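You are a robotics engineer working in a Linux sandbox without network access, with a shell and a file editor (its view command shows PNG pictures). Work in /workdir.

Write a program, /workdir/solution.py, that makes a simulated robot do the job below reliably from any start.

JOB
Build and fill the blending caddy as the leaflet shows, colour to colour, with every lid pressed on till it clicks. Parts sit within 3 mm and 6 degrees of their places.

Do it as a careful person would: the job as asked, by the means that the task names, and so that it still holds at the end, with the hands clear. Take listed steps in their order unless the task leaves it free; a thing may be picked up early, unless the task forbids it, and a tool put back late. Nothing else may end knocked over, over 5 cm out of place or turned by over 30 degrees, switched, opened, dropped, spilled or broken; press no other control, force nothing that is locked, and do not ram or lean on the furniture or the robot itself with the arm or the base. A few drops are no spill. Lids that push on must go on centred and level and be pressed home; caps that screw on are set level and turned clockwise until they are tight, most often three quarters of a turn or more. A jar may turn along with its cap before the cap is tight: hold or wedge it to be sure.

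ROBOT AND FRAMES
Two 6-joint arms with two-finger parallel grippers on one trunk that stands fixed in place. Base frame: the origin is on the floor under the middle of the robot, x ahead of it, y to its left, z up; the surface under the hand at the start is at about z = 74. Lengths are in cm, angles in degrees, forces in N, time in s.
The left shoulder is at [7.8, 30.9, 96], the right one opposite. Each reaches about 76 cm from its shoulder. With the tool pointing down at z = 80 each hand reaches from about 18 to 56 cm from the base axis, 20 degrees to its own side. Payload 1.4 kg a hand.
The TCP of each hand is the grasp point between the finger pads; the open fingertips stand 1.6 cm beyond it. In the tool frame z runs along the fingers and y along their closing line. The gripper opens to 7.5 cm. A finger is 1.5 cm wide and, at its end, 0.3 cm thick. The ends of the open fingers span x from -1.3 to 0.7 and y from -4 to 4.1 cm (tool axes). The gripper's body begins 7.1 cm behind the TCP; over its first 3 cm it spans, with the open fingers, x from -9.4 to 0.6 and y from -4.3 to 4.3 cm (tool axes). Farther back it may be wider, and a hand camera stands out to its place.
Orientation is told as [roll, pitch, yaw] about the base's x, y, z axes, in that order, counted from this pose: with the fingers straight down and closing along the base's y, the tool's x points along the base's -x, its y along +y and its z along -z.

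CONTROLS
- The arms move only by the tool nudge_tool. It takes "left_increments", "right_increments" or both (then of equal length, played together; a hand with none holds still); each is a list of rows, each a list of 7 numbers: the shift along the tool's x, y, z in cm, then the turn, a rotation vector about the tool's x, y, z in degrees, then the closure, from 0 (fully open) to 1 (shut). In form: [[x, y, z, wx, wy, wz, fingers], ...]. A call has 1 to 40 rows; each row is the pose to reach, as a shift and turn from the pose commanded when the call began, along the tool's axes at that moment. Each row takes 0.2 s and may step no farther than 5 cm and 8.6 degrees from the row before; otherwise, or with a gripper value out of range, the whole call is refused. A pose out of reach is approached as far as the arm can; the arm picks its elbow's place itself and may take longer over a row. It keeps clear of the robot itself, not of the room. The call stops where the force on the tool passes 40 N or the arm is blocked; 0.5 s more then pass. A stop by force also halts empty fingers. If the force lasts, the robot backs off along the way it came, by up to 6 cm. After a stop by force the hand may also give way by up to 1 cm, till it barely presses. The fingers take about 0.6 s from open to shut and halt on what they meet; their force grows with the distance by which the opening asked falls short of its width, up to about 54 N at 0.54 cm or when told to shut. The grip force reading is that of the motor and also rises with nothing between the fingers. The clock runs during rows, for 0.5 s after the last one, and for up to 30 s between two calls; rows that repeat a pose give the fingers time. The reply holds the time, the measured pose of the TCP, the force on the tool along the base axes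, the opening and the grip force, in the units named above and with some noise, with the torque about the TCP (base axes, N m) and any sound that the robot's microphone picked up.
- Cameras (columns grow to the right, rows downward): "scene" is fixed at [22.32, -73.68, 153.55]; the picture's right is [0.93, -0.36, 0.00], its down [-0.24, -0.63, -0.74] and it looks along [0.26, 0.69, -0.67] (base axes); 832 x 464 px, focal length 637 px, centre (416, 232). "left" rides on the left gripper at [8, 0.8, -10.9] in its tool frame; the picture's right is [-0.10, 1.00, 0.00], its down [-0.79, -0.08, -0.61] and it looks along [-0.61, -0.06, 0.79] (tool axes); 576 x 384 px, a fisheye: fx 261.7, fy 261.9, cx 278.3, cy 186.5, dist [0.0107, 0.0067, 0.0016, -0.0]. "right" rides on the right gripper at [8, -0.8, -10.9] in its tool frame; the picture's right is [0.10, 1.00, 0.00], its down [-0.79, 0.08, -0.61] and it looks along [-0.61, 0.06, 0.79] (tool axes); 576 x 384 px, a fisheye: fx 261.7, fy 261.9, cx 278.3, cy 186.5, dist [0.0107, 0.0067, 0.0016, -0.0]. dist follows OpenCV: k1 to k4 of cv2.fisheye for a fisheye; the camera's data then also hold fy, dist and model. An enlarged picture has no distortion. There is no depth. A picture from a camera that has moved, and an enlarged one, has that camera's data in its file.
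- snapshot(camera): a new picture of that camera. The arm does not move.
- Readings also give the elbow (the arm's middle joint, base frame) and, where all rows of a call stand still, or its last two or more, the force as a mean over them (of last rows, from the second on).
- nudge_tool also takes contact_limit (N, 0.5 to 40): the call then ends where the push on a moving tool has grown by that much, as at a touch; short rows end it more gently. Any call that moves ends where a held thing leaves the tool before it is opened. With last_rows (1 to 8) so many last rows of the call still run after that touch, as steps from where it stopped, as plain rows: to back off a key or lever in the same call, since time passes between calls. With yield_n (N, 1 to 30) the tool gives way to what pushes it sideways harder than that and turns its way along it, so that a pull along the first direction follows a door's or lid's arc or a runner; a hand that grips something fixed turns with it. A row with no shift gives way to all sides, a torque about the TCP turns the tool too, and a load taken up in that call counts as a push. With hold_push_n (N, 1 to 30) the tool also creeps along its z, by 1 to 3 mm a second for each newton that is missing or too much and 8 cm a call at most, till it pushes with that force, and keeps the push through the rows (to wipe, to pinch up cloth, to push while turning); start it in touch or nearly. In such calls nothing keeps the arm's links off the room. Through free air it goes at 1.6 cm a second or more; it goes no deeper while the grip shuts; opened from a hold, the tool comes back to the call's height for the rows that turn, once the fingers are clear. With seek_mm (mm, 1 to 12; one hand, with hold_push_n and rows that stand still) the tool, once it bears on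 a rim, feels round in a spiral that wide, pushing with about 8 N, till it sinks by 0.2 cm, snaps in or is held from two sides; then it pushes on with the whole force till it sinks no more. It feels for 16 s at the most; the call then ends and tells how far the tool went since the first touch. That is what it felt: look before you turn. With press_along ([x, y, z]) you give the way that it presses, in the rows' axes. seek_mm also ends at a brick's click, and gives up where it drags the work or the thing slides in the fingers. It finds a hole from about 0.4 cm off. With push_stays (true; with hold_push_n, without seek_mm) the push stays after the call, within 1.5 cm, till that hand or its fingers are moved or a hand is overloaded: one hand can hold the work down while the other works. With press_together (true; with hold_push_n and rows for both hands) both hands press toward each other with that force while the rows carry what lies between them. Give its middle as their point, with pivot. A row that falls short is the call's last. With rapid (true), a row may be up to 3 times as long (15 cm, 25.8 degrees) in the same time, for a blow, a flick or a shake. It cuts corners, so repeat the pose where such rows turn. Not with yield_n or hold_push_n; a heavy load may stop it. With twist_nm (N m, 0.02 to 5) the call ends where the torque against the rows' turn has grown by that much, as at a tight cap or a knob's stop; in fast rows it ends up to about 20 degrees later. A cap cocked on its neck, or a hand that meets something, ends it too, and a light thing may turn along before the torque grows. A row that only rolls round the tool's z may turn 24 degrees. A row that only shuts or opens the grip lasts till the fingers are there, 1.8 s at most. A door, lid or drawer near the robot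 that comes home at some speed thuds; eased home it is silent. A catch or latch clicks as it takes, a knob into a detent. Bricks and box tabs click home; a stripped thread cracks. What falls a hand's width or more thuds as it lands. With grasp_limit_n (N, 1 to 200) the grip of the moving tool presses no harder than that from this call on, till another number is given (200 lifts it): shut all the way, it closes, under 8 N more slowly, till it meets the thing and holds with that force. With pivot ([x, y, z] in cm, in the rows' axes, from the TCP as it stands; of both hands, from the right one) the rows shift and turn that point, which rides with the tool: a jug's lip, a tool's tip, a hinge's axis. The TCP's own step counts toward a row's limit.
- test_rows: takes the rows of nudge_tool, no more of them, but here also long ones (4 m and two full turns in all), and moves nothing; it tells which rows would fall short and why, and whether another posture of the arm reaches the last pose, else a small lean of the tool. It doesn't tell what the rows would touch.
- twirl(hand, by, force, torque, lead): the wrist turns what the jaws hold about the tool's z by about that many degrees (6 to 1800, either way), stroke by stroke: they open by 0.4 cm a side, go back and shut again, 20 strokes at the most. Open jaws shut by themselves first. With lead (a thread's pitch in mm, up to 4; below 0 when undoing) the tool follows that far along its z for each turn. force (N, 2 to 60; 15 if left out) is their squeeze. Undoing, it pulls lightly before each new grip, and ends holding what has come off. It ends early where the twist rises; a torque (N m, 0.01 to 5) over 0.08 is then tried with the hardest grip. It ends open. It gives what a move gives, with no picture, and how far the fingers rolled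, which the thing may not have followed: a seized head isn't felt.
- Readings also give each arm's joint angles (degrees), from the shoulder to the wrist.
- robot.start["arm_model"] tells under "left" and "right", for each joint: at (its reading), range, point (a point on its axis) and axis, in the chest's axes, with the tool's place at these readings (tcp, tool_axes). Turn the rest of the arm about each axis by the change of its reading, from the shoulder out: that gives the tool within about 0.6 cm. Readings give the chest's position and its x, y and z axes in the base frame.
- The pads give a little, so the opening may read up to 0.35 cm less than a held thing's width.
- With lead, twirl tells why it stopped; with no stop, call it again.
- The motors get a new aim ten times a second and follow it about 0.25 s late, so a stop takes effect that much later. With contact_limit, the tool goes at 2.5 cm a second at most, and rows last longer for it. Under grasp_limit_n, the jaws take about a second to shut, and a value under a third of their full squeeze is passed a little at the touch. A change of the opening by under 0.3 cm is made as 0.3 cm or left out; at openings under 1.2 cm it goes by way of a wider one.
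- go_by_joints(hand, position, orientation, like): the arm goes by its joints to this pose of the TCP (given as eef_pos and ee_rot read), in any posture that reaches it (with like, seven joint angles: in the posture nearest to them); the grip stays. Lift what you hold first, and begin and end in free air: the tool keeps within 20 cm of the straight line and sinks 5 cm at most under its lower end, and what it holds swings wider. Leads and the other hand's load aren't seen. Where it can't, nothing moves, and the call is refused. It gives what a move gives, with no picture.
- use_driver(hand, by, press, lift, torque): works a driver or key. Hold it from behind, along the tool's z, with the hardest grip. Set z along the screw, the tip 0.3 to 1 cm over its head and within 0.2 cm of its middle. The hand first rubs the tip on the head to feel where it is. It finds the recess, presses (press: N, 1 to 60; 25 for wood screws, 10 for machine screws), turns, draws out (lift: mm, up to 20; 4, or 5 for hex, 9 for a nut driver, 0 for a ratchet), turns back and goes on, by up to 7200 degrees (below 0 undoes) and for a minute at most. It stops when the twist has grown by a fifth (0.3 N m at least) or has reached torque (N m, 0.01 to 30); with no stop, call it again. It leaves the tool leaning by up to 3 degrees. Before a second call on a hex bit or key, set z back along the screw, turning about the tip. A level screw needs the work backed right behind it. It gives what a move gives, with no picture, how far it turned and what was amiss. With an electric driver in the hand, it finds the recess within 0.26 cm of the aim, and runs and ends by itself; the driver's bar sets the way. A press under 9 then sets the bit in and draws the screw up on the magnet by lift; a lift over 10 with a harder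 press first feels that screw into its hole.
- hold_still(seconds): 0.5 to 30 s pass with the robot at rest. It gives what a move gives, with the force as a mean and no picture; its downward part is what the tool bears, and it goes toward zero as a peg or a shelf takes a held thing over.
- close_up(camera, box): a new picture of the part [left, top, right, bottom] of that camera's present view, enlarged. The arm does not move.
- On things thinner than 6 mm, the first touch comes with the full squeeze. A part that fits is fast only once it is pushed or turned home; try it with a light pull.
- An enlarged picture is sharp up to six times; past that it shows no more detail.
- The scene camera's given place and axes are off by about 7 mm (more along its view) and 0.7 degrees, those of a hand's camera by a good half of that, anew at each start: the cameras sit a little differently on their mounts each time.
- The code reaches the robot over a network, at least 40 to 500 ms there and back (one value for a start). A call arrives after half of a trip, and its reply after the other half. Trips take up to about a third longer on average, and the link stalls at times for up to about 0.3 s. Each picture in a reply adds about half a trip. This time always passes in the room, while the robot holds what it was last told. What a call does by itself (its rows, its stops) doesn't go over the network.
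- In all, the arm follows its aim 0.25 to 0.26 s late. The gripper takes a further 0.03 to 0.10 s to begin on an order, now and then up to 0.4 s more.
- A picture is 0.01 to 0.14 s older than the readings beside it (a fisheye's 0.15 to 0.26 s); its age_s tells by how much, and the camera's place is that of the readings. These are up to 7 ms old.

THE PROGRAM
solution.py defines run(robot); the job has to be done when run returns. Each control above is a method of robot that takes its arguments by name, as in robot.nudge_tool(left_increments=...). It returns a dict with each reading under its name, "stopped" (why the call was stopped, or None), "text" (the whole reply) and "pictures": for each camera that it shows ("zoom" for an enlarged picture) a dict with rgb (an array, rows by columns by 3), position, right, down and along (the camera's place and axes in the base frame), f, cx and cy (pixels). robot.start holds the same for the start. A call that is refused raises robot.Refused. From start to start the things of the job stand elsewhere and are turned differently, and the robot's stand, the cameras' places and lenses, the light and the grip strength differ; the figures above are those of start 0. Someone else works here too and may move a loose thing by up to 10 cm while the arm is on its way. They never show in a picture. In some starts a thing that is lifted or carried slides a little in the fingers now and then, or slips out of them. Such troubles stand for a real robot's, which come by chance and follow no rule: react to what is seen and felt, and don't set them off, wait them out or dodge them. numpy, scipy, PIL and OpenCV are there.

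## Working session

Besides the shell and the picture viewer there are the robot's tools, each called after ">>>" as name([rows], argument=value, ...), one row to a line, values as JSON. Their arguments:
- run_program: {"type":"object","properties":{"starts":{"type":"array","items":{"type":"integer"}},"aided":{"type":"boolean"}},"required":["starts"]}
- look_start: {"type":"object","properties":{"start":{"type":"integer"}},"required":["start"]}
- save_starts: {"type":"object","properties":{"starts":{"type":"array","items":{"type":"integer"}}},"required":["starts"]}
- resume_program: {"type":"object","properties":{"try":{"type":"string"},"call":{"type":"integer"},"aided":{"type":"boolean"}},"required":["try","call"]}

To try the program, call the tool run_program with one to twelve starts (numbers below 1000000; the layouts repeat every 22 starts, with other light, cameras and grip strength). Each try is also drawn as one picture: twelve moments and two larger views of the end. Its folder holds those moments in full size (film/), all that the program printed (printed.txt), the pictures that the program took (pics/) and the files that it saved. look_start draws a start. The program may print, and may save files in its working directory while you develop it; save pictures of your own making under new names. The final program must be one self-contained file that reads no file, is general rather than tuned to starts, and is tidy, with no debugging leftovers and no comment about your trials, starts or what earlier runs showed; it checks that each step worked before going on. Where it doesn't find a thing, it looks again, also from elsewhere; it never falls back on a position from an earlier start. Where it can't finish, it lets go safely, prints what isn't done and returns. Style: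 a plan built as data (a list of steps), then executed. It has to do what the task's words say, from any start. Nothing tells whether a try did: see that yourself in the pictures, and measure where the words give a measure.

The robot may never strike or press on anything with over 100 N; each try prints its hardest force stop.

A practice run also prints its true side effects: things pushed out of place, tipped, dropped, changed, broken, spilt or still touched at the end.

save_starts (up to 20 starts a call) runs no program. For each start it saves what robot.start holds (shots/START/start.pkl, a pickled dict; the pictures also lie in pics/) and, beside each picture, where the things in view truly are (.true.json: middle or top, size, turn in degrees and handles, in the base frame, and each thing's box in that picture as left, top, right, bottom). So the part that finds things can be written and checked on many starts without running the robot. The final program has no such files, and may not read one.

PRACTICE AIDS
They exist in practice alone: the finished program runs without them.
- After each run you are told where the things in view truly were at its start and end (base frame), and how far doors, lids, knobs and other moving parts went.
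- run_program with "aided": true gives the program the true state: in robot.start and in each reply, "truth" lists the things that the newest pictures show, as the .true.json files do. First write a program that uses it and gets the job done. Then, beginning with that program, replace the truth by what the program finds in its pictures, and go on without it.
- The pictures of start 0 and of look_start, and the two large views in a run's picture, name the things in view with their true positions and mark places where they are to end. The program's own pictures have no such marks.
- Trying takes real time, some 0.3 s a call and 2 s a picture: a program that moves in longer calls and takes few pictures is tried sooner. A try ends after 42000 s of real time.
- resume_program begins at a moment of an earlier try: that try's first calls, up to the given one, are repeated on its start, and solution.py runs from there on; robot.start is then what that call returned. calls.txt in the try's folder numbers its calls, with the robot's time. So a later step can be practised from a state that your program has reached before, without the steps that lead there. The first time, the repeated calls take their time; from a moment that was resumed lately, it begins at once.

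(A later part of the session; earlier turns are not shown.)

View /workdir/dev/t.png

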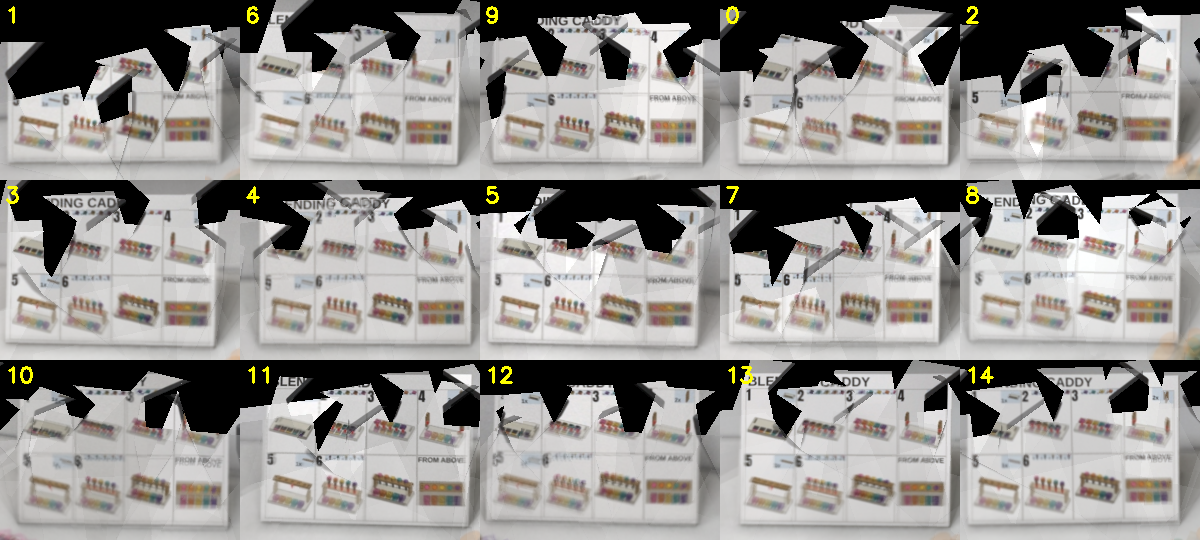

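```bash
cd /workdir; ls; wc -l src/*; cat dev/mk.sh; cat dev/ed.py; cat src/00_head.py src/10_geometry.py src/20_shapes.py
```

```text
bak
dev
pics
runs
shots
solution.py
src
start0
   28 src/00_head.py
  129 src/10_geometry.py
  140 src/20_shapes.py
  242 src/30_vision.py
   46 src/40_chain.py
   46 src/45_hand.py
  132 src/50_arm.py
  154 src/55_parts.py
  268 src/60_scene.py
  211 src/70_planner.py
  226 src/75_hands.py
  262 src/80_builder.py
   43 src/90_plan.py
 1927 total
#!/bin/bash
# mk.sh [extra python line(s)]
cd /workdir; cat src/*.py dev/hook.py > solution.py; echo "$1" >> solution.py; python -c "
import ast;ast.parse(open('solution.py').read())" && python -m pyflakes solution.py 2>/dev/null | grep -v "redefinition\|imported but"; true
def sub(f,a,b):
    f=f if '/' in f else __import__('glob').glob(f'/workdir/src/{f}*')[0]
    s=open(f).read(); assert s.count(a)==1,(f,s.count(a),a); open(f,'w').write(s.replace(a,b))
def cut(f,a,b,new):
    f=f if '/' in f else __import__('glob').glob(f'/workdir/src/{f}*')[0]
    s=open(f).read(); assert s.count(a)==1,(f,s.count(a),a); i=s.index(a); j=s.index(b,i+1) if b else len(s); open(f,'w').write(s[:i]+new+s[j:])
"""Builds and fills the blending caddy.

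Every part is located by fitting its outline to enlarged hand-camera pictures,
carried to its place, lined up with it by eye and then eased home.
Lengths are in cm, angles in radians unless they pass through rad() or deg().
"""
import contextlib
import functools
import itertools
import math
from dataclasses import dataclass, field

import cv2
import numpy as np
from scipy.optimize import least_squares
from scipy.spatial import ConvexHull
from scipy.spatial.transform import Rotation

rad, deg, norm = np.radians, np.degrees, np.linalg.norm
X, Y, Z = np.eye(3)
TABLE = 74.0
COLOURS = ("pink", "orange", "yellow", "teal", "purple")


class Trouble(Exception):
    """A step did not go as it should."""


# ---------------------------------------------------------------- geometry

def rot(vector):
    return cv2.Rodrigues(np.asarray(vector, float))[0]


def rotvec(R):
    return Rotation.from_matrix(R).as_rotvec()


def pose(R=None, p=(0, 0, 0)):
    T = np.eye(4)
    T[:3, 3] = p
    if R is not None:
        T[:3, :3] = R
    return T


def shift(p):
    return pose(None, p)


def flat(x, y, z, yaw):
    return pose(rot(Z * yaw), (x, y, z))


def inv(T):
    return pose(T[:3, :3].T, -T[:3, :3].T @ T[:3, 3])


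def apply(T, points):
    return np.asarray(points, float) @ T[:3, :3].T + T[:3, 3]


def unit(v):
    return v / np.maximum(norm(v, axis=-1, keepdims=True), 1e-12)


def wrap(angle):
    return (angle + math.pi) % (2 * math.pi) - math.pi


def yaw_of(T):
    return math.atan2(T[1, 0] - T[0, 1], T[0, 0] + T[1, 1])


def tilt_of(T):
    return math.acos(np.clip(T[2, 2], -1, 1))


def moved(T, step):
    """T shifted by step[:3] and turned about its own origin by step[3:], in outer axes."""
    return pose(rot(step[3:]) @ T[:3, :3], T[:3, 3] + step[:3])


def between(A, B):
    """The step that moved() needs to take A to B."""
    return np.r_[B[:3, 3] - A[:3, 3], rotvec(B[:3, :3] @ A[:3, :3].T)]


def turned(T, turn, about):
    R = rot(turn)
    return pose(R, about - R @ about) @ T


def spread(across, height, tilt, yaw):
    """Standard deviations of a pose, as the columns of a matrix; the two angles are given in degrees."""
    return np.diag([across, across, height, rad(tilt), rad(tilt), rad(yaw)])


def hinged(axes, lever):
    """Unit steps of a pose along three axes and about them, where its origin is this far from their crossing."""
    return np.block([[axes, np.cross(axes.T, lever).T], [np.zeros((3, 3)), axes]])


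def raised(T, height):
    return shift(Z * height) @ T


def levelled(T, height):
    return flat(T[0, 3], T[1, 3], height, yaw_of(T))


def hull(points):
    """A convex solid as rows (normal, offset) with normal . x + offset <= 0 inside."""
    return np.unique(np.round(ConvexHull(points).equations, 6), axis=0)


def corners(size, centre=(0, 0, 0)):
    return np.array(list(itertools.product((-0.5, 0.5), repeat=3))) * size + centre


def skin(vertices, spacing):
    """Points on the edges between the vertices of a small convex body."""
    points = [vertices]
    for a, b in itertools.combinations(vertices, 2):
        points.append(np.linspace(a, b, int(norm(b - a) / spacing) + 2)[1:-1])
    return np.vstack(points)


def placed(solids, T):
    return [np.c_[s[:, :3] @ T[:3, :3].T, s[:, 3] - s[:, :3] @ T[:3, :3].T @ T[:3, 3]] for s in solids]


def outside(points, solid):
    """How far each point lies outside the solid (below zero: inside)."""
    return (solid[:, :3] @ points.T + solid[:, 3:]).max(0)


def clearance(points, solids):
    planes, firsts = np.vstack(solids), np.cumsum([0] + [len(solid) for solid in solids[:-1]])
    return float(np.maximum.reduceat(planes[:, :3] @ points.T + planes[:, 3:], firsts).min())


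def hidden(eye, points, solids, grow):
    """Which points lie behind one of the solids, each grown by a margin."""
    rays = points - eye
    end = 1 - max(0.05, 3 * grow) / norm(rays, axis=1)
    result = np.zeros(len(points), bool)
    for solid in solids:
        slope = rays @ solid[:, :3].T
        slope[np.abs(slope) < 1e-9] = 1e-9
        t = (grow - solid[:, :3] @ eye - solid[:, 3]) / slope
        enter = np.maximum(np.where(slope < 0, t, -1e9).max(1), 0)
        leave = np.where(slope > 0, t, 1e9).min(1)
        result |= (enter < leave) & (enter < end)
    return result


# ---------------------------------------------------------------- shapes

STUFFS = COLOURS + ("wood", "mat", "dark", "light", "any")
CORNER, PAINT, ROUND = range(3)


class Shape:
    """A rigid thing as edge samples to find in pictures and convex solids that hide and block."""

    def __init__(self, spacing=0.2):
        self.spacing = spacing
        self.rows = []
        self.solids = []
        self.vertices = []
        self.tints = []

    def add(self, point, along, a, b, kind, stuff, radius=0.0, weight=1.0):
        """CORNER: faces a and b meet. PAINT: the stuff on face a ends towards b. ROUND: a flank."""
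        self.rows.append([*point, *along, *a, *b, kind, STUFFS.index(stuff), radius, weight])

    def line(self, start, end, *rest, **options):
        start, end = np.asarray(start, float), np.asarray(end, float)
        count = max(2, int(norm(end - start) / self.spacing + 0.3))
        for t in (np.arange(count) + 1) / (count + 1):
            self.add(start + t * (end - start), unit(end - start), *rest, **options)

    def solid(self, points):
        self.solids.append(hull(points))
        self.vertices.append(np.asarray(points, float))

    def sides(self, centre, size):
        """(start, end, outward) of the four sides of a level rectangle."""
        for out, along in ((X, Y), (-X, Y), (Y, X), (-Y, X)):
            half = np.r_[size[:2], 0] / 2
            middle = np.asarray(centre, float) + out * half
            yield middle - along * half, middle + along * half, out

    def patch(self, centre, size, stuff, face=Z, weight=1.0):
        for start, end, out in self.sides(centre, size):
            self.line(start, end, face, out, PAINT, stuff, weight=weight)

    def seam(self, centre, size, stuff, weight=1.0):
        """The line where the walls of a block end on what lies under it."""
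        for start, end, out in self.sides(centre, size):
            self.line(start, end, out, -Z, PAINT, stuff, weight=weight)

    def block(self, centre, size, stuff, radius=0.0, foot=True, weight=1.0):
        centre, core = np.asarray(centre, float), np.asarray(size, float) - 2 * radius
        options = dict(radius=radius, weight=weight)
        for face in (Z, -Z) if foot else (Z,):
            for start, end, out in self.sides(centre + face * core / 2, core):
                self.line(start, end, face, out, CORNER, stuff, **options)
        for a, b in itertools.product((X, -X), (Y, -Y)):
            post = centre + (a + b) * core / 2
            self.line(post - Z * core / 2, post + Z * core / 2, a, b, CORNER, stuff, **options)
        self.solid(corners(core + 1.0 * radius, centre))

    def around(self, centre, radius):
        """(point, tangent, outward) round a level circle."""
        count = 4 * int(1.6 * radius / self.spacing + 1.3)
        for angle in np.arange(count) * 2 * math.pi / count:
            out = np.array([math.cos(angle), math.sin(angle), 0])
            yield centre + radius * out, np.cross(Z, out), out

    def disc(self, centre, radius, stuff, face=Z, sign=1):
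        for point, along, out in self.around(np.asarray(centre, float), radius):
            self.add(point, along, face, sign * out, PAINT, stuff)

    def flank(self, low, high, stuff):
        """Both outlines of an upright cone between two (height, radius) pairs."""
        count = max(2, int((high[0] - low[0]) / self.spacing + 0.3))
        slope = (high[1] - low[1]) / (high[0] - low[0])
        for t in (np.arange(count) + 0.5) / count:
            height, radius = np.add(low, t * np.subtract(high, low))
            for along in (Z, -Z):
                self.add(Z * height, along, Z * slope, Z, ROUND, stuff, radius=radius)

    def drum(self, low, high, radius, stuff, faces):
        for face in faces:
            for point, along, out in self.around(Z * (high if face is Z else low), radius):
                self.add(point, along, face, out, CORNER, stuff)
        self.flank((low, radius), (high, radius), stuff)
        self.column(low, high, radius)

    def column(self, low, high, radius):
        ring = [rot(Z * k * math.pi / 8) @ X * radius for k in range(16)]
        self.solid([p + Z * height for p in ring for height in (low, high)])

    def done(self, stuff=None):
        """The stuff, if any, is that of the first solid, by which the thing is searched for."""
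        self.tints += [(stuff, self.vertices[0])] if stuff else []
        self.rows = np.array(self.rows).reshape(-1, 16)
        self.points = np.vstack([skin(v, max(1.0, np.ptp(v) / 15)) if len(v) == 8 else v for v in self.vertices]
                                or [self.rows[:, :3]])
        return self

    def outline(self, eye):
        """The edges as seen from eye: point, tangent, outward, stuff, weight, crease, facing."""
        P, D, A, B = (self.rows[:, k:k + 3] for k in (0, 3, 6, 9))
        kind, stuff, radius, weight = self.rows[:, 12:].T
        sight = unit(eye - P)
        a, b = (A * sight).sum(1), (B * sight).sum(1)
        side = unit(np.cross(D, sight))
        corner, paint, curved = kind == CORNER, kind == PAINT, kind == ROUND
        crease = corner & (a > 0) & (b > 0)
        side *= np.where(corner & ((side * (A + B)).sum(1) < 0), -1, 1)[:, None]
        out = np.where(paint[:, None], B, side)
        bulge = np.where(crease[:, None], unit(A + B), side)
        # The outline of a cone lies a little round its flank when it is seen aslant.
        lean = np.where(curved, np.clip(a / np.maximum(np.sqrt(1 - np.minimum(b * b, 1)), 1e-3), -2, 2), 0)
        toward = unit(sight - b[:, None] * B)
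        bulge = bulge * np.sqrt(np.maximum(1 - lean ** 2, 0))[:, None] + toward * lean[:, None]
        D = np.where(curved[:, None], unit(Z + A[:, 2:] * bulge), D)
        facing = np.select([paint, curved], [a > 0.15, np.abs(lean) < 0.8], np.maximum(a, b) > 0)
        facing &= ~(crease & ((np.minimum(a, b) < 0.2) | (radius > 0)))
        weight = weight * np.where(crease, 0.3, 1)
        return P + radius[:, None] * bulge, D, out, stuff.astype(int), weight, crease, facing


def joined(pairs):
    """One shape made of several, each given with its pose."""
    whole = Shape()
    whole.rows = np.vstack([np.c_[apply(T, shape.rows[:, :3]), (shape.rows[:, 3:12].reshape(-1, 3) @ T[:3, :3].T)
                                  .reshape(-1, 9), shape.rows[:, 12:]] for shape, T in pairs])
    whole.points = np.vstack([apply(T, shape.points) for shape, T in pairs])
    whole.solids = [solid for shape, T in pairs for solid in placed(shape.solids, T)]
    return whole


def box(size, centre=(0, 0, 0)):
    shape = Shape()
    shape.solid(corners(size, centre))
    return shape.done()


def room(fixed, moving, T):
    """The clearance between one shape and another that is at the pose T."""
    return min(clearance(apply(T, moving.points), fixed.solids), clearance(apply(inv(T), fixed.points), moving.solids))
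```

```bash
cd /workdir; cat src/30_vision.py src/40_chain.py src/45_hand.py
```

```text
# ---------------------------------------------------------------- pictures

# Hue in degrees, its tolerance, and the range of saturation of each coloured stuff.
TINTS = {"pink": (334, 16, 0.36, 1.1), "orange": (24, 9, 0.68, 1.1), "yellow": (49, 9, 0.66, 1.1),
         "teal": (184, 12, 0.40, 1.1), "purple": (268, 20, 0.36, 1.1), "wood": (33, 11, 0.28, 0.74),
         "mat": (158, 16, 0.10, 0.46)}


def likeness(hsv, stuff, pale=1.0):
    """From 0 to 1: how much these colours look like the stuff, paled by glare or not."""
    hue, tolerance, least, most = TINTS[stuff]
    least = least * np.minimum(pale, np.clip(1.8 - 1.6 * hsv[..., 2], 0.65, 1))
    off = np.abs((hsv[..., 0] - hue + 180) % 360 - 180)
    return (np.clip(2 - off / tolerance, 0, 1) * np.clip((hsv[..., 1] - least) / 0.1 + 0.7, 0, 1)
            * np.clip((most - hsv[..., 1]) / 0.1 + 0.7, 0, 1) * np.clip(hsv[..., 2] / 0.04 - 1, 0, 1))


def camera_pose(picture):
    u, _, v = np.linalg.svd(np.array([picture["right"], picture["down"], picture["along"]], float).T)
    return pose(u @ v, picture["position"])


def white_of(rgb):
    """The colour of the bare table in a picture that shows much of it."""
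    pixels = cv2.blur(rgb.astype(np.float32) / 255, (5, 5))[::4, ::4].reshape(-1, 3)
    white = np.ones(3)
    for limit in (0.3, 0.12, 0.08):
        even = pixels / white
        plain = pixels[np.ptp(even, axis=1) < limit * even.max(1)]
        if len(plain) < 50:
            break
        light = plain.mean(1)
        white = np.median(plain[light >= np.percentile(light, 65)], axis=0)
    return white


class View:
    """An undistorted picture, with the pose of its camera and the solids that ride with the camera."""

    def __init__(self, picture, white):
        self.T, self.eye, self.covers = camera_pose(picture), np.array(picture["position"]), []
        self.f, self.centre = picture["f"], np.array([picture["cx"], picture["cy"]]) - 0.5
        image = picture["rgb"].astype(np.float32) * (0.7 / 255 / white).astype(np.float32)
        self.image = cv2.GaussianBlur(image, (0, 0), 0.8)
        self.size, self.masks = np.array(image.shape[1::-1]), {}

    def project(self, points):
        p = (np.asarray(points, float) - self.eye) @ self.T[:3, :3]
        return p[..., :2] / np.maximum(p[..., 2:], 1e-2) * self.f + self.centre

    def sample(self, pixels):
        pixels = np.clip(pixels, -9, 9999).astype(np.float32)
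        return cv2.remap(self.image, pixels[..., 0], pixels[..., 1], cv2.INTER_LINEAR,
                         borderMode=cv2.BORDER_REPLICATE)

    def colours(self, points):
        """Hue, saturation and value at a grid of points."""
        return cv2.cvtColor(self.sample(self.project(points)), cv2.COLOR_RGB2HSV)

    def shows(self, points, solids=(), margin=4):
        """Which points are in the picture and not behind the hand or one of the solids."""
        points = np.atleast_2d(points)
        pixels = self.project(points)
        seen = ((pixels > margin) & (pixels < self.size - margin)).all(1)
        index = np.flatnonzero(seen)
        seen[index] = ~hidden(self.eye, points[index], [*self.covers, *solids], 0.04)
        return seen

    def mask(self, stuff):
        """For each pixel, how much it looks like the stuff."""
        if stuff not in self.masks:
            hsv = cv2.cvtColor(cv2.GaussianBlur(self.image, (0, 0), 0.8), cv2.COLOR_RGB2HSV)
            self.masks[stuff] = np.pad(likeness(hsv, stuff)[1:-1, 1:-1], 1).astype(np.float32)
        return self.masks[stuff]

    def ink(self):
        """For each pixel: above zero on print, below zero on plain paper, and zero on the dark hand."""
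        light = cv2.blur(self.image.min(2), (5, 5))
        paper = cv2.dilate(light, np.ones((35, 35)))
        ink = (np.clip((0.9 - light / (paper + 1e-3)) / 0.2, 0, 1) - 0.4) * (light > 0.15) * (paper > 0.45)
        return np.pad(ink[1:-1, 1:-1], 1)

    def lookup(self, mask, points):
        u, v = np.moveaxis(np.clip(self.project(points) + 0.5, 0, self.size - 1).astype(int), -1, 0)
        return mask[v, u]


@dataclass
class Fit:
    """A fitted pose, the share of its visible edges that were found, and their number."""
    T: np.ndarray
    share: float = 0.0
    count: float = 0.0
    information: np.ndarray = field(default_factory=lambda: np.zeros((6, 6)))

    def good(self, share=0.6, count=25):
        return self.share >= share and self.count >= count


def merit(found):
    """A fit's share, made smaller where it rests on few edges."""
    return found.share * found.count / (found.count + 25 * found.share + 1e-9)


def edge_table(view, pixels, normals, stuffs, creases, reach, glare):
    """Along each normal: where the edges are and how much each looks like the one expected.

    An edge between the wrong colours keeps the share of its strength that is put down to glare.
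    """
    steps = np.arange(-reach - 3, reach + 4)
    line = pixels[:, None] + steps[None, :, None] * normals[:, None]
    across = normals[:, None, ::-1] * (2, -2)
    profile = (view.sample(line - across) + view.sample(line) + view.sample(line + across)) / 3
    slope = norm(profile[:, 4:-2] - profile[:, 2:-4], axis=2)
    before = norm(profile[:, 3:-3] - profile[:, 1:-5], axis=2)
    after = norm(profile[:, 5:-1] - profile[:, 3:-3], axis=2)
    peak = (slope > before) & (slope >= after)
    place = steps[3:-3] + np.where(peak, 0.5 * (before - after) / np.minimum(before - 2 * slope + after, -1e-9), 0)
    strength = np.clip((slope / (profile[:, 3:-3].mean(2) + 0.15) - 0.035) / 0.12, 0, 1) * peak
    hsv, match = cv2.cvtColor(cv2.blur(profile, (3, 1)), cv2.COLOR_RGB2HSV), np.ones_like(strength)
    for index in np.unique(stuffs):
        rows, stuff = stuffs == index, STUFFS[index]
        inner, outer = hsv[rows, :-6], hsv[rows, 6:]
        if stuff in TINTS:
            inner, outer = likeness(inner, stuff, 0.6), likeness(outer, stuff, 0.6)
            match[rows] = np.where(creases[rows, None], inner * outer, inner * (1 - 0.5 * outer))
        elif stuff == "dark":
            match[rows] = inner[..., 2] < outer[..., 2]
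        elif stuff == "light":
            match[rows] = inner[..., 1] < outer[..., 1] - 0.12
    return place, strength * np.maximum(match, glare)


def visible_edges(view, shape, T, solids):
    eye = apply(inv(T), view.eye)
    P, D, out, stuffs, weights, creases, seen = shape.outline(eye)
    index = np.flatnonzero(seen)
    index = index[~hidden(eye, P[index], shape.solids, -0.01)]
    index = index[view.shows(apply(T, P[index]), solids)]
    points = apply(T, P[index])
    pixels = view.project(points)
    tangents = unit(view.project(points + 0.01 * D[index] @ T[:3, :3].T) - pixels)
    normals = tangents[:, ::-1] * (1, -1)
    outward = view.project(points + 0.01 * out[index] @ T[:3, :3].T) - pixels
    normals *= np.where((normals * outward).sum(1) < 0, -1, 1)[:, None]
    return index, points, pixels, normals, stuffs[index], weights[index], creases[index]


def edge_jacobian(view, points, normals, origin):
    """How far each edge moves along its normal, in pixels, per step of the pose."""
    p = (points - view.eye) @ view.T[:3, :3]
    g = np.c_[normals, -(normals * p[:, :2]).sum(1) / p[:, 2]] * view.f / p[:, 2:] @ view.T[:3, :3].T
    return np.c_[g, np.cross(points - origin, g)]


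def best_step(J, weights, strength, centre, size, blur):
    """The step, in standard deviations, that puts most edges on edges, by a narrowing random search."""
    reach = strength.shape[1] // 2
    table = np.zeros_like(strength, np.float32)
    for offset in range(-int(2 * blur), int(2 * blur) + 1):
        np.maximum(table, np.roll(strength, offset, 1) * math.exp(-0.5 * (offset / blur) ** 2), out=table)
    table[:, [0, -1]] = 0
    table *= weights[:, None]
    rows, random = np.arange(len(J)), np.random.default_rng(len(J))
    steps = random.normal(size=(1500, 6)) * np.linspace(0, 1.2 * size, 1500)[:, None]
    for _ in range(5):
        score = table[rows, np.clip(np.rint(steps @ J.T).astype(int) + reach, 0, 2 * reach)].sum(1)
        score = score / weights.sum() - 0.003 * (((steps - centre) / size) ** 2).sum(1)
        best = steps[np.argsort(-score)[:24]]
        parents = best[np.minimum(random.integers(24, size=300), random.integers(24, size=300))]
        mixed = best[random.integers(24, size=300)] - best[random.integers(24, size=300)]
        steps = np.vstack([best, parents + 0.5 * mixed + 0.06 * size * random.normal(size=(300, 6))])
    return best[0]


def fit(view, shape, guess, sigma, solids=(), search=True, glare=0.0):
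    """The pose near the guess at which the shape's edges lie on those of the picture."""
    T, result = guess, Fit(guess)
    for stage in range(0 if search else 2, 5):
        index, points, pixels, normals, stuffs, weights, creases = visible_edges(view, shape, T, solids)
        if len(index) < 10:
            return Fit(guess)
        plain = edge_jacobian(view, points, normals, T[:3, 3])
        J, centre = plain @ sigma, np.linalg.solve(sigma, between(T, guess))
        wander = np.median(norm(J, axis=1))
        reach = int(np.clip(wander * (3, 1.2, 0, 0, 0)[stage], (8, 8, 7, 4, 4)[stage], 90))
        place, strength = edge_table(view, pixels, normals, stuffs, creases, reach, glare)
        step, rows = np.zeros(6), np.arange(len(J))
        scale = (np.clip(wander / 5, 1.5, 5), np.clip(wander / 10, 1.2, 3), 1.5, 0.8, 0.6)[stage]
        if stage < 2:
            few = slice(None, None, 1 + len(J) // 220)
            step = best_step(J[few], weights[few], strength[few], centre, (1, 0.4)[stage], scale)
        for _ in range(5):
            miss = place - (J @ step)[:, None]
            pick = (strength * np.exp(-miss ** 2 / (8 * scale ** 2))).argmax(1)
            miss, found = miss[rows, pick], strength[rows, pick]
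            trust = weights * found / (1 + (miss / scale) ** 2) ** 2 / (2 * scale) ** 2
            step = step + np.linalg.solve((J.T * trust) @ J + np.eye(6), J.T @ (trust * miss) + centre - step)
        T = moved(T, sigma @ step)
        near = np.clip(0.045 * view.f / norm(points - view.eye, axis=1), 1.3, 3.5)
        hits = weights * np.minimum(2.5 * found, 1) * (np.abs(miss) < near)
        result = Fit(T, hits.sum() / weights.sum(), hits.sum(), (plain.T * trust) @ plain)
        result.debug = (index, pixels + normals * place[rows, pick][:, None], normals, trust, hits / weights)
    return result


def marks_of(shape, rest):
    """For each tint of a resting shape: points that should show it, and points beside it that should not."""
    random, marks = np.random.default_rng(0), []
    for stuff, vertices in shape.tints:
        vertices = apply(rest, vertices)
        points = random.uniform(vertices.min(0) - (1, 1, 0), vertices.max(0) + (1, 1, 0), (1500, 3))
        rim = cv2.convexHull(vertices[:, :2].astype(np.float32))
        away = np.array([-cv2.pointPolygonTest(rim, (x, y), True) for x, y, _ in points])
        count = 40 // len(shape.tints)
        inner = points[(away < -0.1) & (outside(points, hull(vertices)) < 0)]
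        marks.append((stuff, inner[:count], points[(away > 0.3) & (away < 0.9)][:count]))
    return marks


def candidates(view, shape, rest, spots, count, solids=()):
    """The likeliest poses of a shape that lies as in rest, turned any way, on one of the spots."""
    marks = marks_of(shape, rest)
    anchor = marks[0][1].mean(0)
    cells = np.c_[spots[:, :2], np.full(len(spots), anchor[2])]
    cells = cells[view.lookup(cv2.dilate(view.mask(marks[0][0]), np.ones((5, 5))), cells) > 0.6]
    cells = cells[view.shows(cells, solids)]
    yaws = rad(np.arange(0, 360, 5) if np.ptp(shape.points[:, 0]) > 10 else np.arange(0, 180, 15))
    scores = np.zeros((len(cells), len(yaws)))
    for (k, yaw), (stuff, inner, outer) in itertools.product(enumerate(yaws), marks):
        for points, sign in ((inner, 1), (outer, -1)):
            shown = view.lookup(view.mask(stuff), cells[:, None] + (points - anchor) @ rot(Z * yaw).T)
            scores[:, k] += sign * shown.mean(1) / len(marks)
    found = []
    while len(found) < count and scores.size and scores.max() > 0.2:
        cell, k = np.unravel_index(scores.argmax(), scores.shape)
        found.append(pose(rot(Z * yaws[k]), cells[cell]) @ shift(-anchor) @ rest)
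        scores[norm(cells - cells[cell], axis=1) < 2.2] = 0
    return found


# ---------------------------------------------------------------- kinematics

# Joints: azimuth, shoulder, elbow, wrist pitch, wrist yaw, roll.
SHOULDER, UPPER_ARM, FOREARM, CRANK, WRIST = 2.0, 26.4, 25.225, rad(13.76), 7.4
WRIST_TO_TCP = np.array([4.4, 0, 16.63])
LOWEST, HIGHEST = rad([-140, -88, 2, -88, -88, -118]), rad([140, 118, 175, 88, 88, 118])
DOWN = np.diag([-1.0, 1.0, -1.0])


def chain(root, q):
    """The tool's pose, and a point on and the direction of each joint's axis."""
    out = np.array([math.cos(q[0]), math.sin(q[0]), 0])
    across = np.array([-out[1], out[0], 0])
    pitch = q[1] + q[2] + q[3]
    points = [root, root + SHOULDER * out]
    for length, angle in ((UPPER_ARM, q[1]), (FOREARM, q[1] + q[2] - CRANK), (WRIST, pitch)):
        points.append(points[-1] + length * (math.sin(angle) * out + math.cos(angle) * Z))
    wrist = rot(Z * q[0]) @ rot(Y * pitch)
    R = wrist @ rot(X * q[4]) @ rot(Z * q[5])
    axes = [Z, across, across, across, wrist[:, 0], R[:, 2]]
    return pose(R, points[-1] + R @ WRIST_TO_TCP), np.array(points + points[-1:]), np.array(axes)


def jacobian(root, q):
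    T, points, axes = chain(root, q)
    return np.vstack([np.cross(axes, T[:3, 3] - points).T, axes.T])


def solve(root, T):
    """The joints for a pose of the tool; out of reach, the elbow comes out straight."""
    x, y, z = T[:3, 3] - T[:3, :3] @ WRIST_TO_TCP - root
    azimuth = math.atan2(y, x)
    M = rot(-Z * azimuth) @ T[:3, :3]
    pitch = math.atan2(M[0, 2], M[2, 2]) % (2 * math.pi)
    r, z = math.hypot(x, y) - SHOULDER - WRIST * math.sin(pitch), z - WRIST * math.cos(pitch)
    bend = math.acos(max(-1, min(1, (r * r + z * z - UPPER_ARM ** 2 - FOREARM ** 2) / (2 * UPPER_ARM * FOREARM))))
    shoulder = math.atan2(r, z) - math.atan2(FOREARM * math.sin(bend), UPPER_ARM + FOREARM * math.cos(bend))
    return np.array([azimuth, shoulder, bend + CRANK, pitch - shoulder - bend - CRANK,
                     -math.asin(max(-1, min(1, M[1, 2]))), math.atan2(M[1, 0], M[1, 1])])


def slack(q):
    """How far the joints stay from their stops, and the elbow from being straight."""
    return min((q - LOWEST).min(), (HIGHEST - q).min(), (q[2] - CRANK) / 4)


# ---------------------------------------------------------------- the hand

OPEN = 7.5
# Cuts through a finger: z, back x, front x, thickness.
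FINGER = ((1.6, -0.55, 0.65, 0.25), (-1.2, -3.1, 0.65, 0.72), (-3.4, -5.0, 0.65, 1.6), (-5.3, -9.4, 0.65, 2.35),
          (-6.9, -9.4, 0.65, 2.35))
FINGERTIP = np.array([(-0.55, 0, 1.6), (0.65, 0, 1.6)])
# Where the robot keeps its hands from going: its stand and the mounts of its shoulders.
TRUNK = [hull(corners((35, 120, 60), (0, 0, 57)))] + [hull(corners((40, 14, 24), (0, y, 90))) for y in (-31, 31)]


@functools.lru_cache(256)
def hand_shape(gap):
    """The hand in the tool's frame. Its solids leave out the camera, whose view they block."""
    cuts = [np.array([(x, gap / 2 + y, z) for x in (back, front) for y in (0, thick)])
            for z, back, front, thick in FINGER]
    pieces = [np.vstack(pair) * (1, side, 1) for pair in zip(cuts, cuts[1:]) for side in (1, -1)]
    pieces += [corners((10.2, 8.8, 3), (-4.4, 0, -7.9)), corners((7.6, 5.8, 12), (-5.4, 0, -15))]
    shape = Shape()
    for piece in pieces:
        shape.solid(piece)
    shape.done()
    camera = [corners((3.2, 4.6, 3.2), (8.5, 0, -11.8)), corners((8, 1, 1), (3, 0, -12))]
    points = [skin(piece, 0.7 if k < 2 else 2.5) for k, piece in enumerate(pieces + camera)]
    shape.points = np.unique(np.vstack(points).round(2), axis=0)
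    return shape


def fingers_shape(gap):
    """The outline of the fingers as the hand's own camera sees it."""
    shape, face = Shape(0.15), unit(X - Z)
    edges = (((0.70, 2.06, -4.5), (0.66, 0.80, -1.4), Y), ((0.62, 0.70, -0.8), (0.65, 0.27, 1.45), Y),
             ((-0.52, -0.025, 1.4), (-3.75, 0.12, -2.5), -Y), ((0.6, 0.02, 1.44), (0.6, 0.18, 1.44), Z))
    for mirror in np.array([(1, 1, 1), (1, -1, 1)]):
        for start, end, out in edges:
            shape.line((start + Y * gap / 2) * mirror, (end + Y * gap / 2) * mirror, face, out * mirror,
                       PAINT, "dark", weight=4 if out is Z else 1)
    return shape.done()


def pinch(tips, yaw, pitch, bite):
    """The tool's pose with the fingertips reaching down to a point and gripping the stretch above it."""
    T = pose(rot(Z * yaw) @ rot(Y * pitch) @ DOWN, tips) @ shift((-0.05, 0, bite / 2 - 1.6))
    return raised(T, tips[2] - apply(T, FINGERTIP)[:, 2].min())
```

```bash
cd /workdir; cat src/50_arm.py src/55_parts.py
```

```text
# ---------------------------------------------------------------- the arms

REST = rad([35, 0, 100, 70, 0, 0])
STIFFNESS = np.array([400, 400, 450, 27, 27, 27])  # N m per radian


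class Arm:
    """One arm with its camera. Poses are true ones: the readings corrected by what the camera has seen."""

    def __init__(self, robot, side):
        self.robot, self.side = robot, side
        self.sign = 1 if side == "left" else -1
        self.root = np.add(robot.start["arm_model"][side]["point"][0], robot.start["chest position"])
        self.root[2] += robot.start["arm_model"][side]["point"][1][2] - robot.start["arm_model"][side]["point"][0][2]
        self.lens = robot.start["pictures"][side]
        self.offsets, self.mount, self.mount_share, self.white = np.zeros(6), np.eye(4), 0.0, None
        self.closure, self.width, self.heard = 0.0, 0.0, ""
        self.read(robot.start)
        self.camera = inv(self.as_read) @ camera_pose(self.lens)
        self.aim = self.q.copy()

    def read(self, reply):
        self.reply = reply
        angles = reply[self.side + "_ee_rot"]
        self.as_read = pose(Rotation.from_euler("xyz", angles, degrees=True).as_matrix() @ DOWN,
                            reply[self.side + "_eef_pos"])
        self.q = solve(self.root, self.as_read)
        self.gap = reply[self.side + "_finger_gap"]
        self.force = np.array(reply.get(self.side + "_mean force", reply[self.side + "_wrist_force"]))
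        self.heard += "".join(line for line in reply["text"].splitlines() if line.startswith("heard"))

    def pose_at(self, q):
        return chain(self.root, q + self.offsets)[0]

    @property
    def T(self):
        return self.pose_at(self.q)

    def joints(self, T):
        return solve(self.root, T) - self.offsets

    def posture(self, q):
        """A posture that is told for the left arm, mirrored for the right one."""
        return q * (self.sign, 1, 1, 1, self.sign, self.sign)

    def play(self, path, **options):
        """Sends joint aims, one for each row."""
        for first in range(0, len(path), 40):
            back = inv(chain(self.root, self.aim)[0])
            steps = [back @ chain(self.root, q)[0] for q in path[first:first + 40]]
            rows = [[*map(float, np.r_[S[:3, 3], deg(rotvec(S[:3, :3])), self.closure])] for S in steps]
            try:
                reply = self.robot.nudge_tool(**{self.side + "_increments": rows}, **options)
            except self.robot.Refused as refusal:
                raise Trouble(f"a move was refused: {refusal}") from None
            self.read(reply)
            self.aim = np.array(path[first:first + 40][-1])
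            if reply["stopped"] or "out of reach" in reply["text"]:
                self.aim = self.q.copy()
                raise Trouble(reply["stopped"] or "a pose is out of reach")

    def ramp(self, start, end, pace):
        """Rows from one posture to another, eased at both ends; pace is the longest step in cm."""
        poses = [chain(self.root, q)[0] for q in np.linspace(start, end, 9)]
        steps = np.array([between(a, b) for a, b in zip(poses, poses[1:])])
        length = 8 * max(norm(steps[:, :3], axis=1).max() / pace, norm(steps[:, 3:], axis=1).max() / rad(7.5))
        speeds = np.minimum(1, 0.4 * (1 + np.minimum(*[np.arange(int(length) + 3)[::k] for k in (1, -1)])))
        return list(start + np.outer(np.cumsum(speeds) / speeds.sum(), end - start))

    def swing(self, postures, pace=3.5, rest=2):
        path = []
        for q in postures:
            path += self.ramp(path[-1] if path else self.aim, q, pace)
        self.play(path + path[-1:] * rest)

    def glide(self, T, pace=0.8, rest=3, lead=1.0, **options):
        """A straight move, which keeps this much of the lead that the aim has over the joints."""
        start, step, ahead = self.T, between(self.T, T), self.aim - self.q
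        count = int(max(norm(step[:3]) / pace, norm(step[3:]) / rad(4), abs(1 - lead) * norm(ahead) / rad(4))) + 1
        path = [self.joints(moved(start, step * t)) + ahead * (1 + (lead - 1) * t)
                for t in np.arange(1, count + 1) / count]
        self.play(path + path[-1:] * rest, **options)

    def settle(self, T, point, tolerance, tries=4):
        """Works off what friction leaves, until a point of the tool is that close to where T has it."""
        for _ in range(tries):
            step = between(self.T @ shift(point), T @ shift(point))
            if norm(step * (1, 1, 0.5, 3, 3, 3)) < tolerance:
                break
            self.play([self.aim + 0.8 * (self.joints(T) - self.q)] * 3)

    def open_to(self, gap):
        self.closure = float(np.clip(1 - gap / OPEN, 0, 1))
        self.play([self.aim] * 4)

    def grip(self, width, squeeze):
        self.closure, self.width = 1.0, width
        self.play([self.aim] * 7, grasp_limit_n=squeeze)
        if not -0.4 < self.gap - width < 0.3:
            raise Trouble(f"the fingers stopped at {self.gap:.1f} cm instead of {width:.1f}")

    def torques(self, q, force):
        """What the joints bear, in N m, while the fingertips exert this force."""
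        lever = 1.6 * self.pose_at(q)[:3, 2]
        return jacobian(self.root, q).T @ np.r_[force, np.cross(lever, force)] / 100

    def look(self, points):
        """An enlarged picture from the hand's camera that holds these points."""
        rays = unit(apply(inv(self.T @ self.mount @ self.camera), np.atleast_2d(points)))
        pixels = unit(rays[:, :2]) * np.arccos(rays[:, 2:]) * self.lens["f"] + (self.lens["cx"], self.lens["cy"])
        size = np.array(self.lens["rgb"].shape[1::-1])
        low, high = np.clip(pixels.min(0), 0, size), np.clip(pixels.max(0), 0, size)
        half = np.clip((high - low).max() / 2 + 8, 48, 170)
        middle = np.clip((low + high) / 2, half, size - half)
        return self.enlarge(np.r_[middle - half, middle + half])

    def enlarge(self, box):
        picture = self.robot.close_up(camera=self.side, box=[int(round(edge)) for edge in box])["pictures"]["zoom"]
        if self.white is None:
            self.white = white_of(picture["rgb"])
        view = View(picture, self.white)
        view.q, view.gap, view.held_at = self.q.copy(), self.gap, inv(self.as_read) @ camera_pose(picture)
        return self.place(view)

    def place(self, view):
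        """Puts the view's camera where the present calibration says that it was."""
        tool = self.pose_at(view.q)
        view.T = tool @ self.mount @ view.held_at
        view.eye, view.covers = view.T[:3, 3], placed(hand_shape(round(view.gap, 1)).solids, tool)
        return view


# ---------------------------------------------------------------- the parts

# The base's origin is the middle of its top; that of every other part is the middle of its foot.
MAT, BASE_TOP = TABLE + 0.9, TABLE + 2.0
PITCH, POCKET_ROW, SLOT_ROW, SLOT_X = 4.2, -2.9, 3.3, 11.2
POCKET_DEPTH, SLOT_DEPTH, CUBE_BODY, SHOULDER_HEIGHT, HANDLE = 0.6, 1.3, 1.4, 7.6, 5.37
COLUMNS = {colour: (k - 2) * PITCH for k, colour in enumerate(COLOURS)}


def base_shape():
    shape = Shape(0.3)
    shape.block((0, 0, -1), (25.2, 13, 2), "any", foot=False, weight=0.3)
    for colour in sorted(COLUMNS, key=lambda colour: abs(COLUMNS[colour])):
        label = (COLUMNS[colour], -5.54, 0.03)
        shape.patch((COLUMNS[colour], POCKET_ROW, 0), (3.43, 3.43), "dark")
        shape.patch(label, (3, 1.2), colour)
        shape.tints.append((colour, corners((3, 1.2, 0.06), label)))
    for x in (-SLOT_X, SLOT_X):
        shape.patch((x, SLOT_ROW, 0), (1.085, 4.485), "dark")
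    return shape.done()


def cube_shape(colour):
    shape = Shape(0.14)
    shape.block((0, 0, 0.7), (3.3, 3.3, 1.4), colour, radius=0.16)
    shape.block((0, 0, 1.5), (2.71, 2.71, 0.6), "dark", radius=0.085, foot=False)
    shape.seam((0, 0, 1.4), (2.71, 2.71), "dark")
    shape.block((0, 0, 1.89), (2.39, 2.39, 0.38), colour, radius=0.06, foot=False)
    shape.seam((0, 0, 1.8), (2.39, 2.39), colour)
    return shape.done(colour)


def lid_shape(colour):
    shape = Shape(0.14)
    shape.block((0, 0, 0.55), (3.3, 3.3, 1.1), colour, radius=0.07)
    shape.disc((0, 0, 1.125), 1.054, "light")
    shape.disc((0, 0, 1.125), 0.742, "light", sign=-1)
    return shape.done(colour)


def upright_shape():
    shape = Shape(0.18)
    shape.block((0, 0, 3.8), (0.98, 4.39, 7.6), "wood")
    shape.block((0, 0, 8.2), (0.98, 1.98, 1.2), "wood", foot=False)
    return shape.done("wood")


def rail_shape():
    shape = Shape(0.25)
    shape.block((0, 0, 0.5), (24.8, 4.19, 1.0), "wood")
    for face, z in ((Z, 1), (-Z, 0)):
        for x in COLUMNS.values():
            shape.disc((x, 0, z), 0.845, "any", face)
        for x in (-SLOT_X, SLOT_X):
            shape.patch((x, 0, z), (1.15, 2.1), "any", face)
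    return shape.done("wood")


def blender_shape(colour):
    shape = Shape(0.14)
    shape.drum(6.9, 7.5, 1.26, colour, (Z,))
    shape.drum(HANDLE, 6.9, 1.3, "wood", (-Z,))
    for point, along, out in shape.around(Z * 6.9, 1.26):
        shape.add(point, along, out, -Z, PAINT, colour)
    for point, along, out in shape.around(Z * 0.02, 0.36):
        shape.add(point, along, -Z, out, CORNER, "dark")
    for low, high in (((1.0, 0.7), (2.3, 0.68)), ((2.3, 0.68), (3.6, 0.6)), ((3.6, 0.6), (4.4, 0.66))):
        shape.flank(low, high, "dark")
    shape.column(0.6, HANDLE, 0.59)
    shape.column(0, 0.6, 0.36)
    return shape.done(colour)


@dataclass(frozen=True)
class Kind:
    """How a sort of part is handled."""
    turns: int      # the number of ways round that it fits
    entry: float    # the height above its place at which it first meets the caddy
    foot: float     # the height of its foot where it is laid out
    pinches: tuple  # for each way to grip it: turn of the jaws, width, height of the fingertips, length gripped
    squeeze: float  # newtons
    rests: tuple    # for each way that it can lie on the table: its turn from upright, in degrees about x and y


CUBE = Kind(4, POCKET_DEPTH, MAT, ((0, 3.3, 0.6, 0.8),), 25, ((0, 0), (0, 90), (0, 180)))
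LID = Kind(4, 0.68, MAT, ((0, 3.3, 0.22, 0.9),), 25, ((0, 0), (0, 90), (0, 180)))
UPRIGHT = Kind(2, SLOT_DEPTH, MAT, ((math.pi / 2, 0.98, 5.4, 2.0), (0, 4.39, 5.4, 2.0)), 35, ((0, 0), (0, 90), (90, 0)))
RAIL = Kind(2, 1.2, MAT + 0.8, ((0, 4.19, -0.1, 1.2),), 45, ((0, 0),))
BLENDER = Kind(16, HANDLE, MAT + 1.4, ((0, 2.6, 5.75, 1.6),), 20, ((0, 82), (0, 180)))


@dataclass(eq=False)
class Part:
    """A part, its seat in the base's frame, what bears it there, and where it is: loose, in a hand or on the base."""
    name: str
    kind: Kind
    shape: Shape
    seat: np.ndarray
    support: str = ""
    local: np.ndarray = None
    carrier: object = None
    last: np.ndarray = None  # where it was when it went missing
    fast: bool = False       # it has been seen to sit in its place, and a lid has clicked

    @property
    def T(self):
        return self.local if self.carrier is None else self.carrier.T @ self.local

    def put(self, T, carrier=None):
        self.local, self.carrier = T if carrier is None else inv(carrier.T) @ T, carrier

    def lose(self):
        self.last, self.fast = self.middle, False
        self.put(None)

    @property
    def centre(self):
        return self.shape.vertices[0].mean(0)

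    @property
    def middle(self):
        return apply(self.T, self.centre)

    def surroundings(self, margin):
        """The corners of a box that is larger than the part by a margin."""
        low, high = self.shape.points.min(0), self.shape.points.max(0)
        return apply(self.T, corners(high - low + 2 * margin * np.array((1, 1, 0.3)), (low + high) / 2))

    def touches(self, points, T):
        """Which points are in or right beside the part when it is at T."""
        return np.min([outside(points, solid) for solid in placed(self.shape.solids, T)], axis=0) < 0.25

    def rests(self):
        """Its poses in each way of lying, with its middle over the origin and its lowest point level with it."""
        turns = [pose(rot(rad((*angles, 0)))) @ shift(-self.centre) for angles in self.kind.rests]
        return [raised(T, -apply(T, self.shape.points)[:, 2].min()) for T in turns]


def kit():
    """The parts that go on the base."""
    rail_height = SHOULDER_HEIGHT - SLOT_DEPTH
    for colour, x in COLUMNS.items():
        yield Part(f"{colour} cube", CUBE, cube_shape(colour), shift((x, POCKET_ROW, -POCKET_DEPTH)))
    for colour, x in COLUMNS.items():
        yield Part(f"{colour} lid", LID, lid_shape(colour), shift((x, POCKET_ROW, CUBE_BODY - POCKET_DEPTH)),
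                   f"{colour} cube")
    for name, x in (("first upright", -SLOT_X), ("second upright", SLOT_X)):
        yield Part(name, UPRIGHT, upright_shape(), shift((x, SLOT_ROW, -SLOT_DEPTH)))
    yield Part("rail", RAIL, rail_shape(), shift((0, SLOT_ROW, rail_height)))
    for colour, x in COLUMNS.items():
        yield Part(f"{colour} blender", BLENDER, blender_shape(colour), shift((x, SLOT_ROW, rail_height + 1 - HANDLE)),
                   "rail")
```

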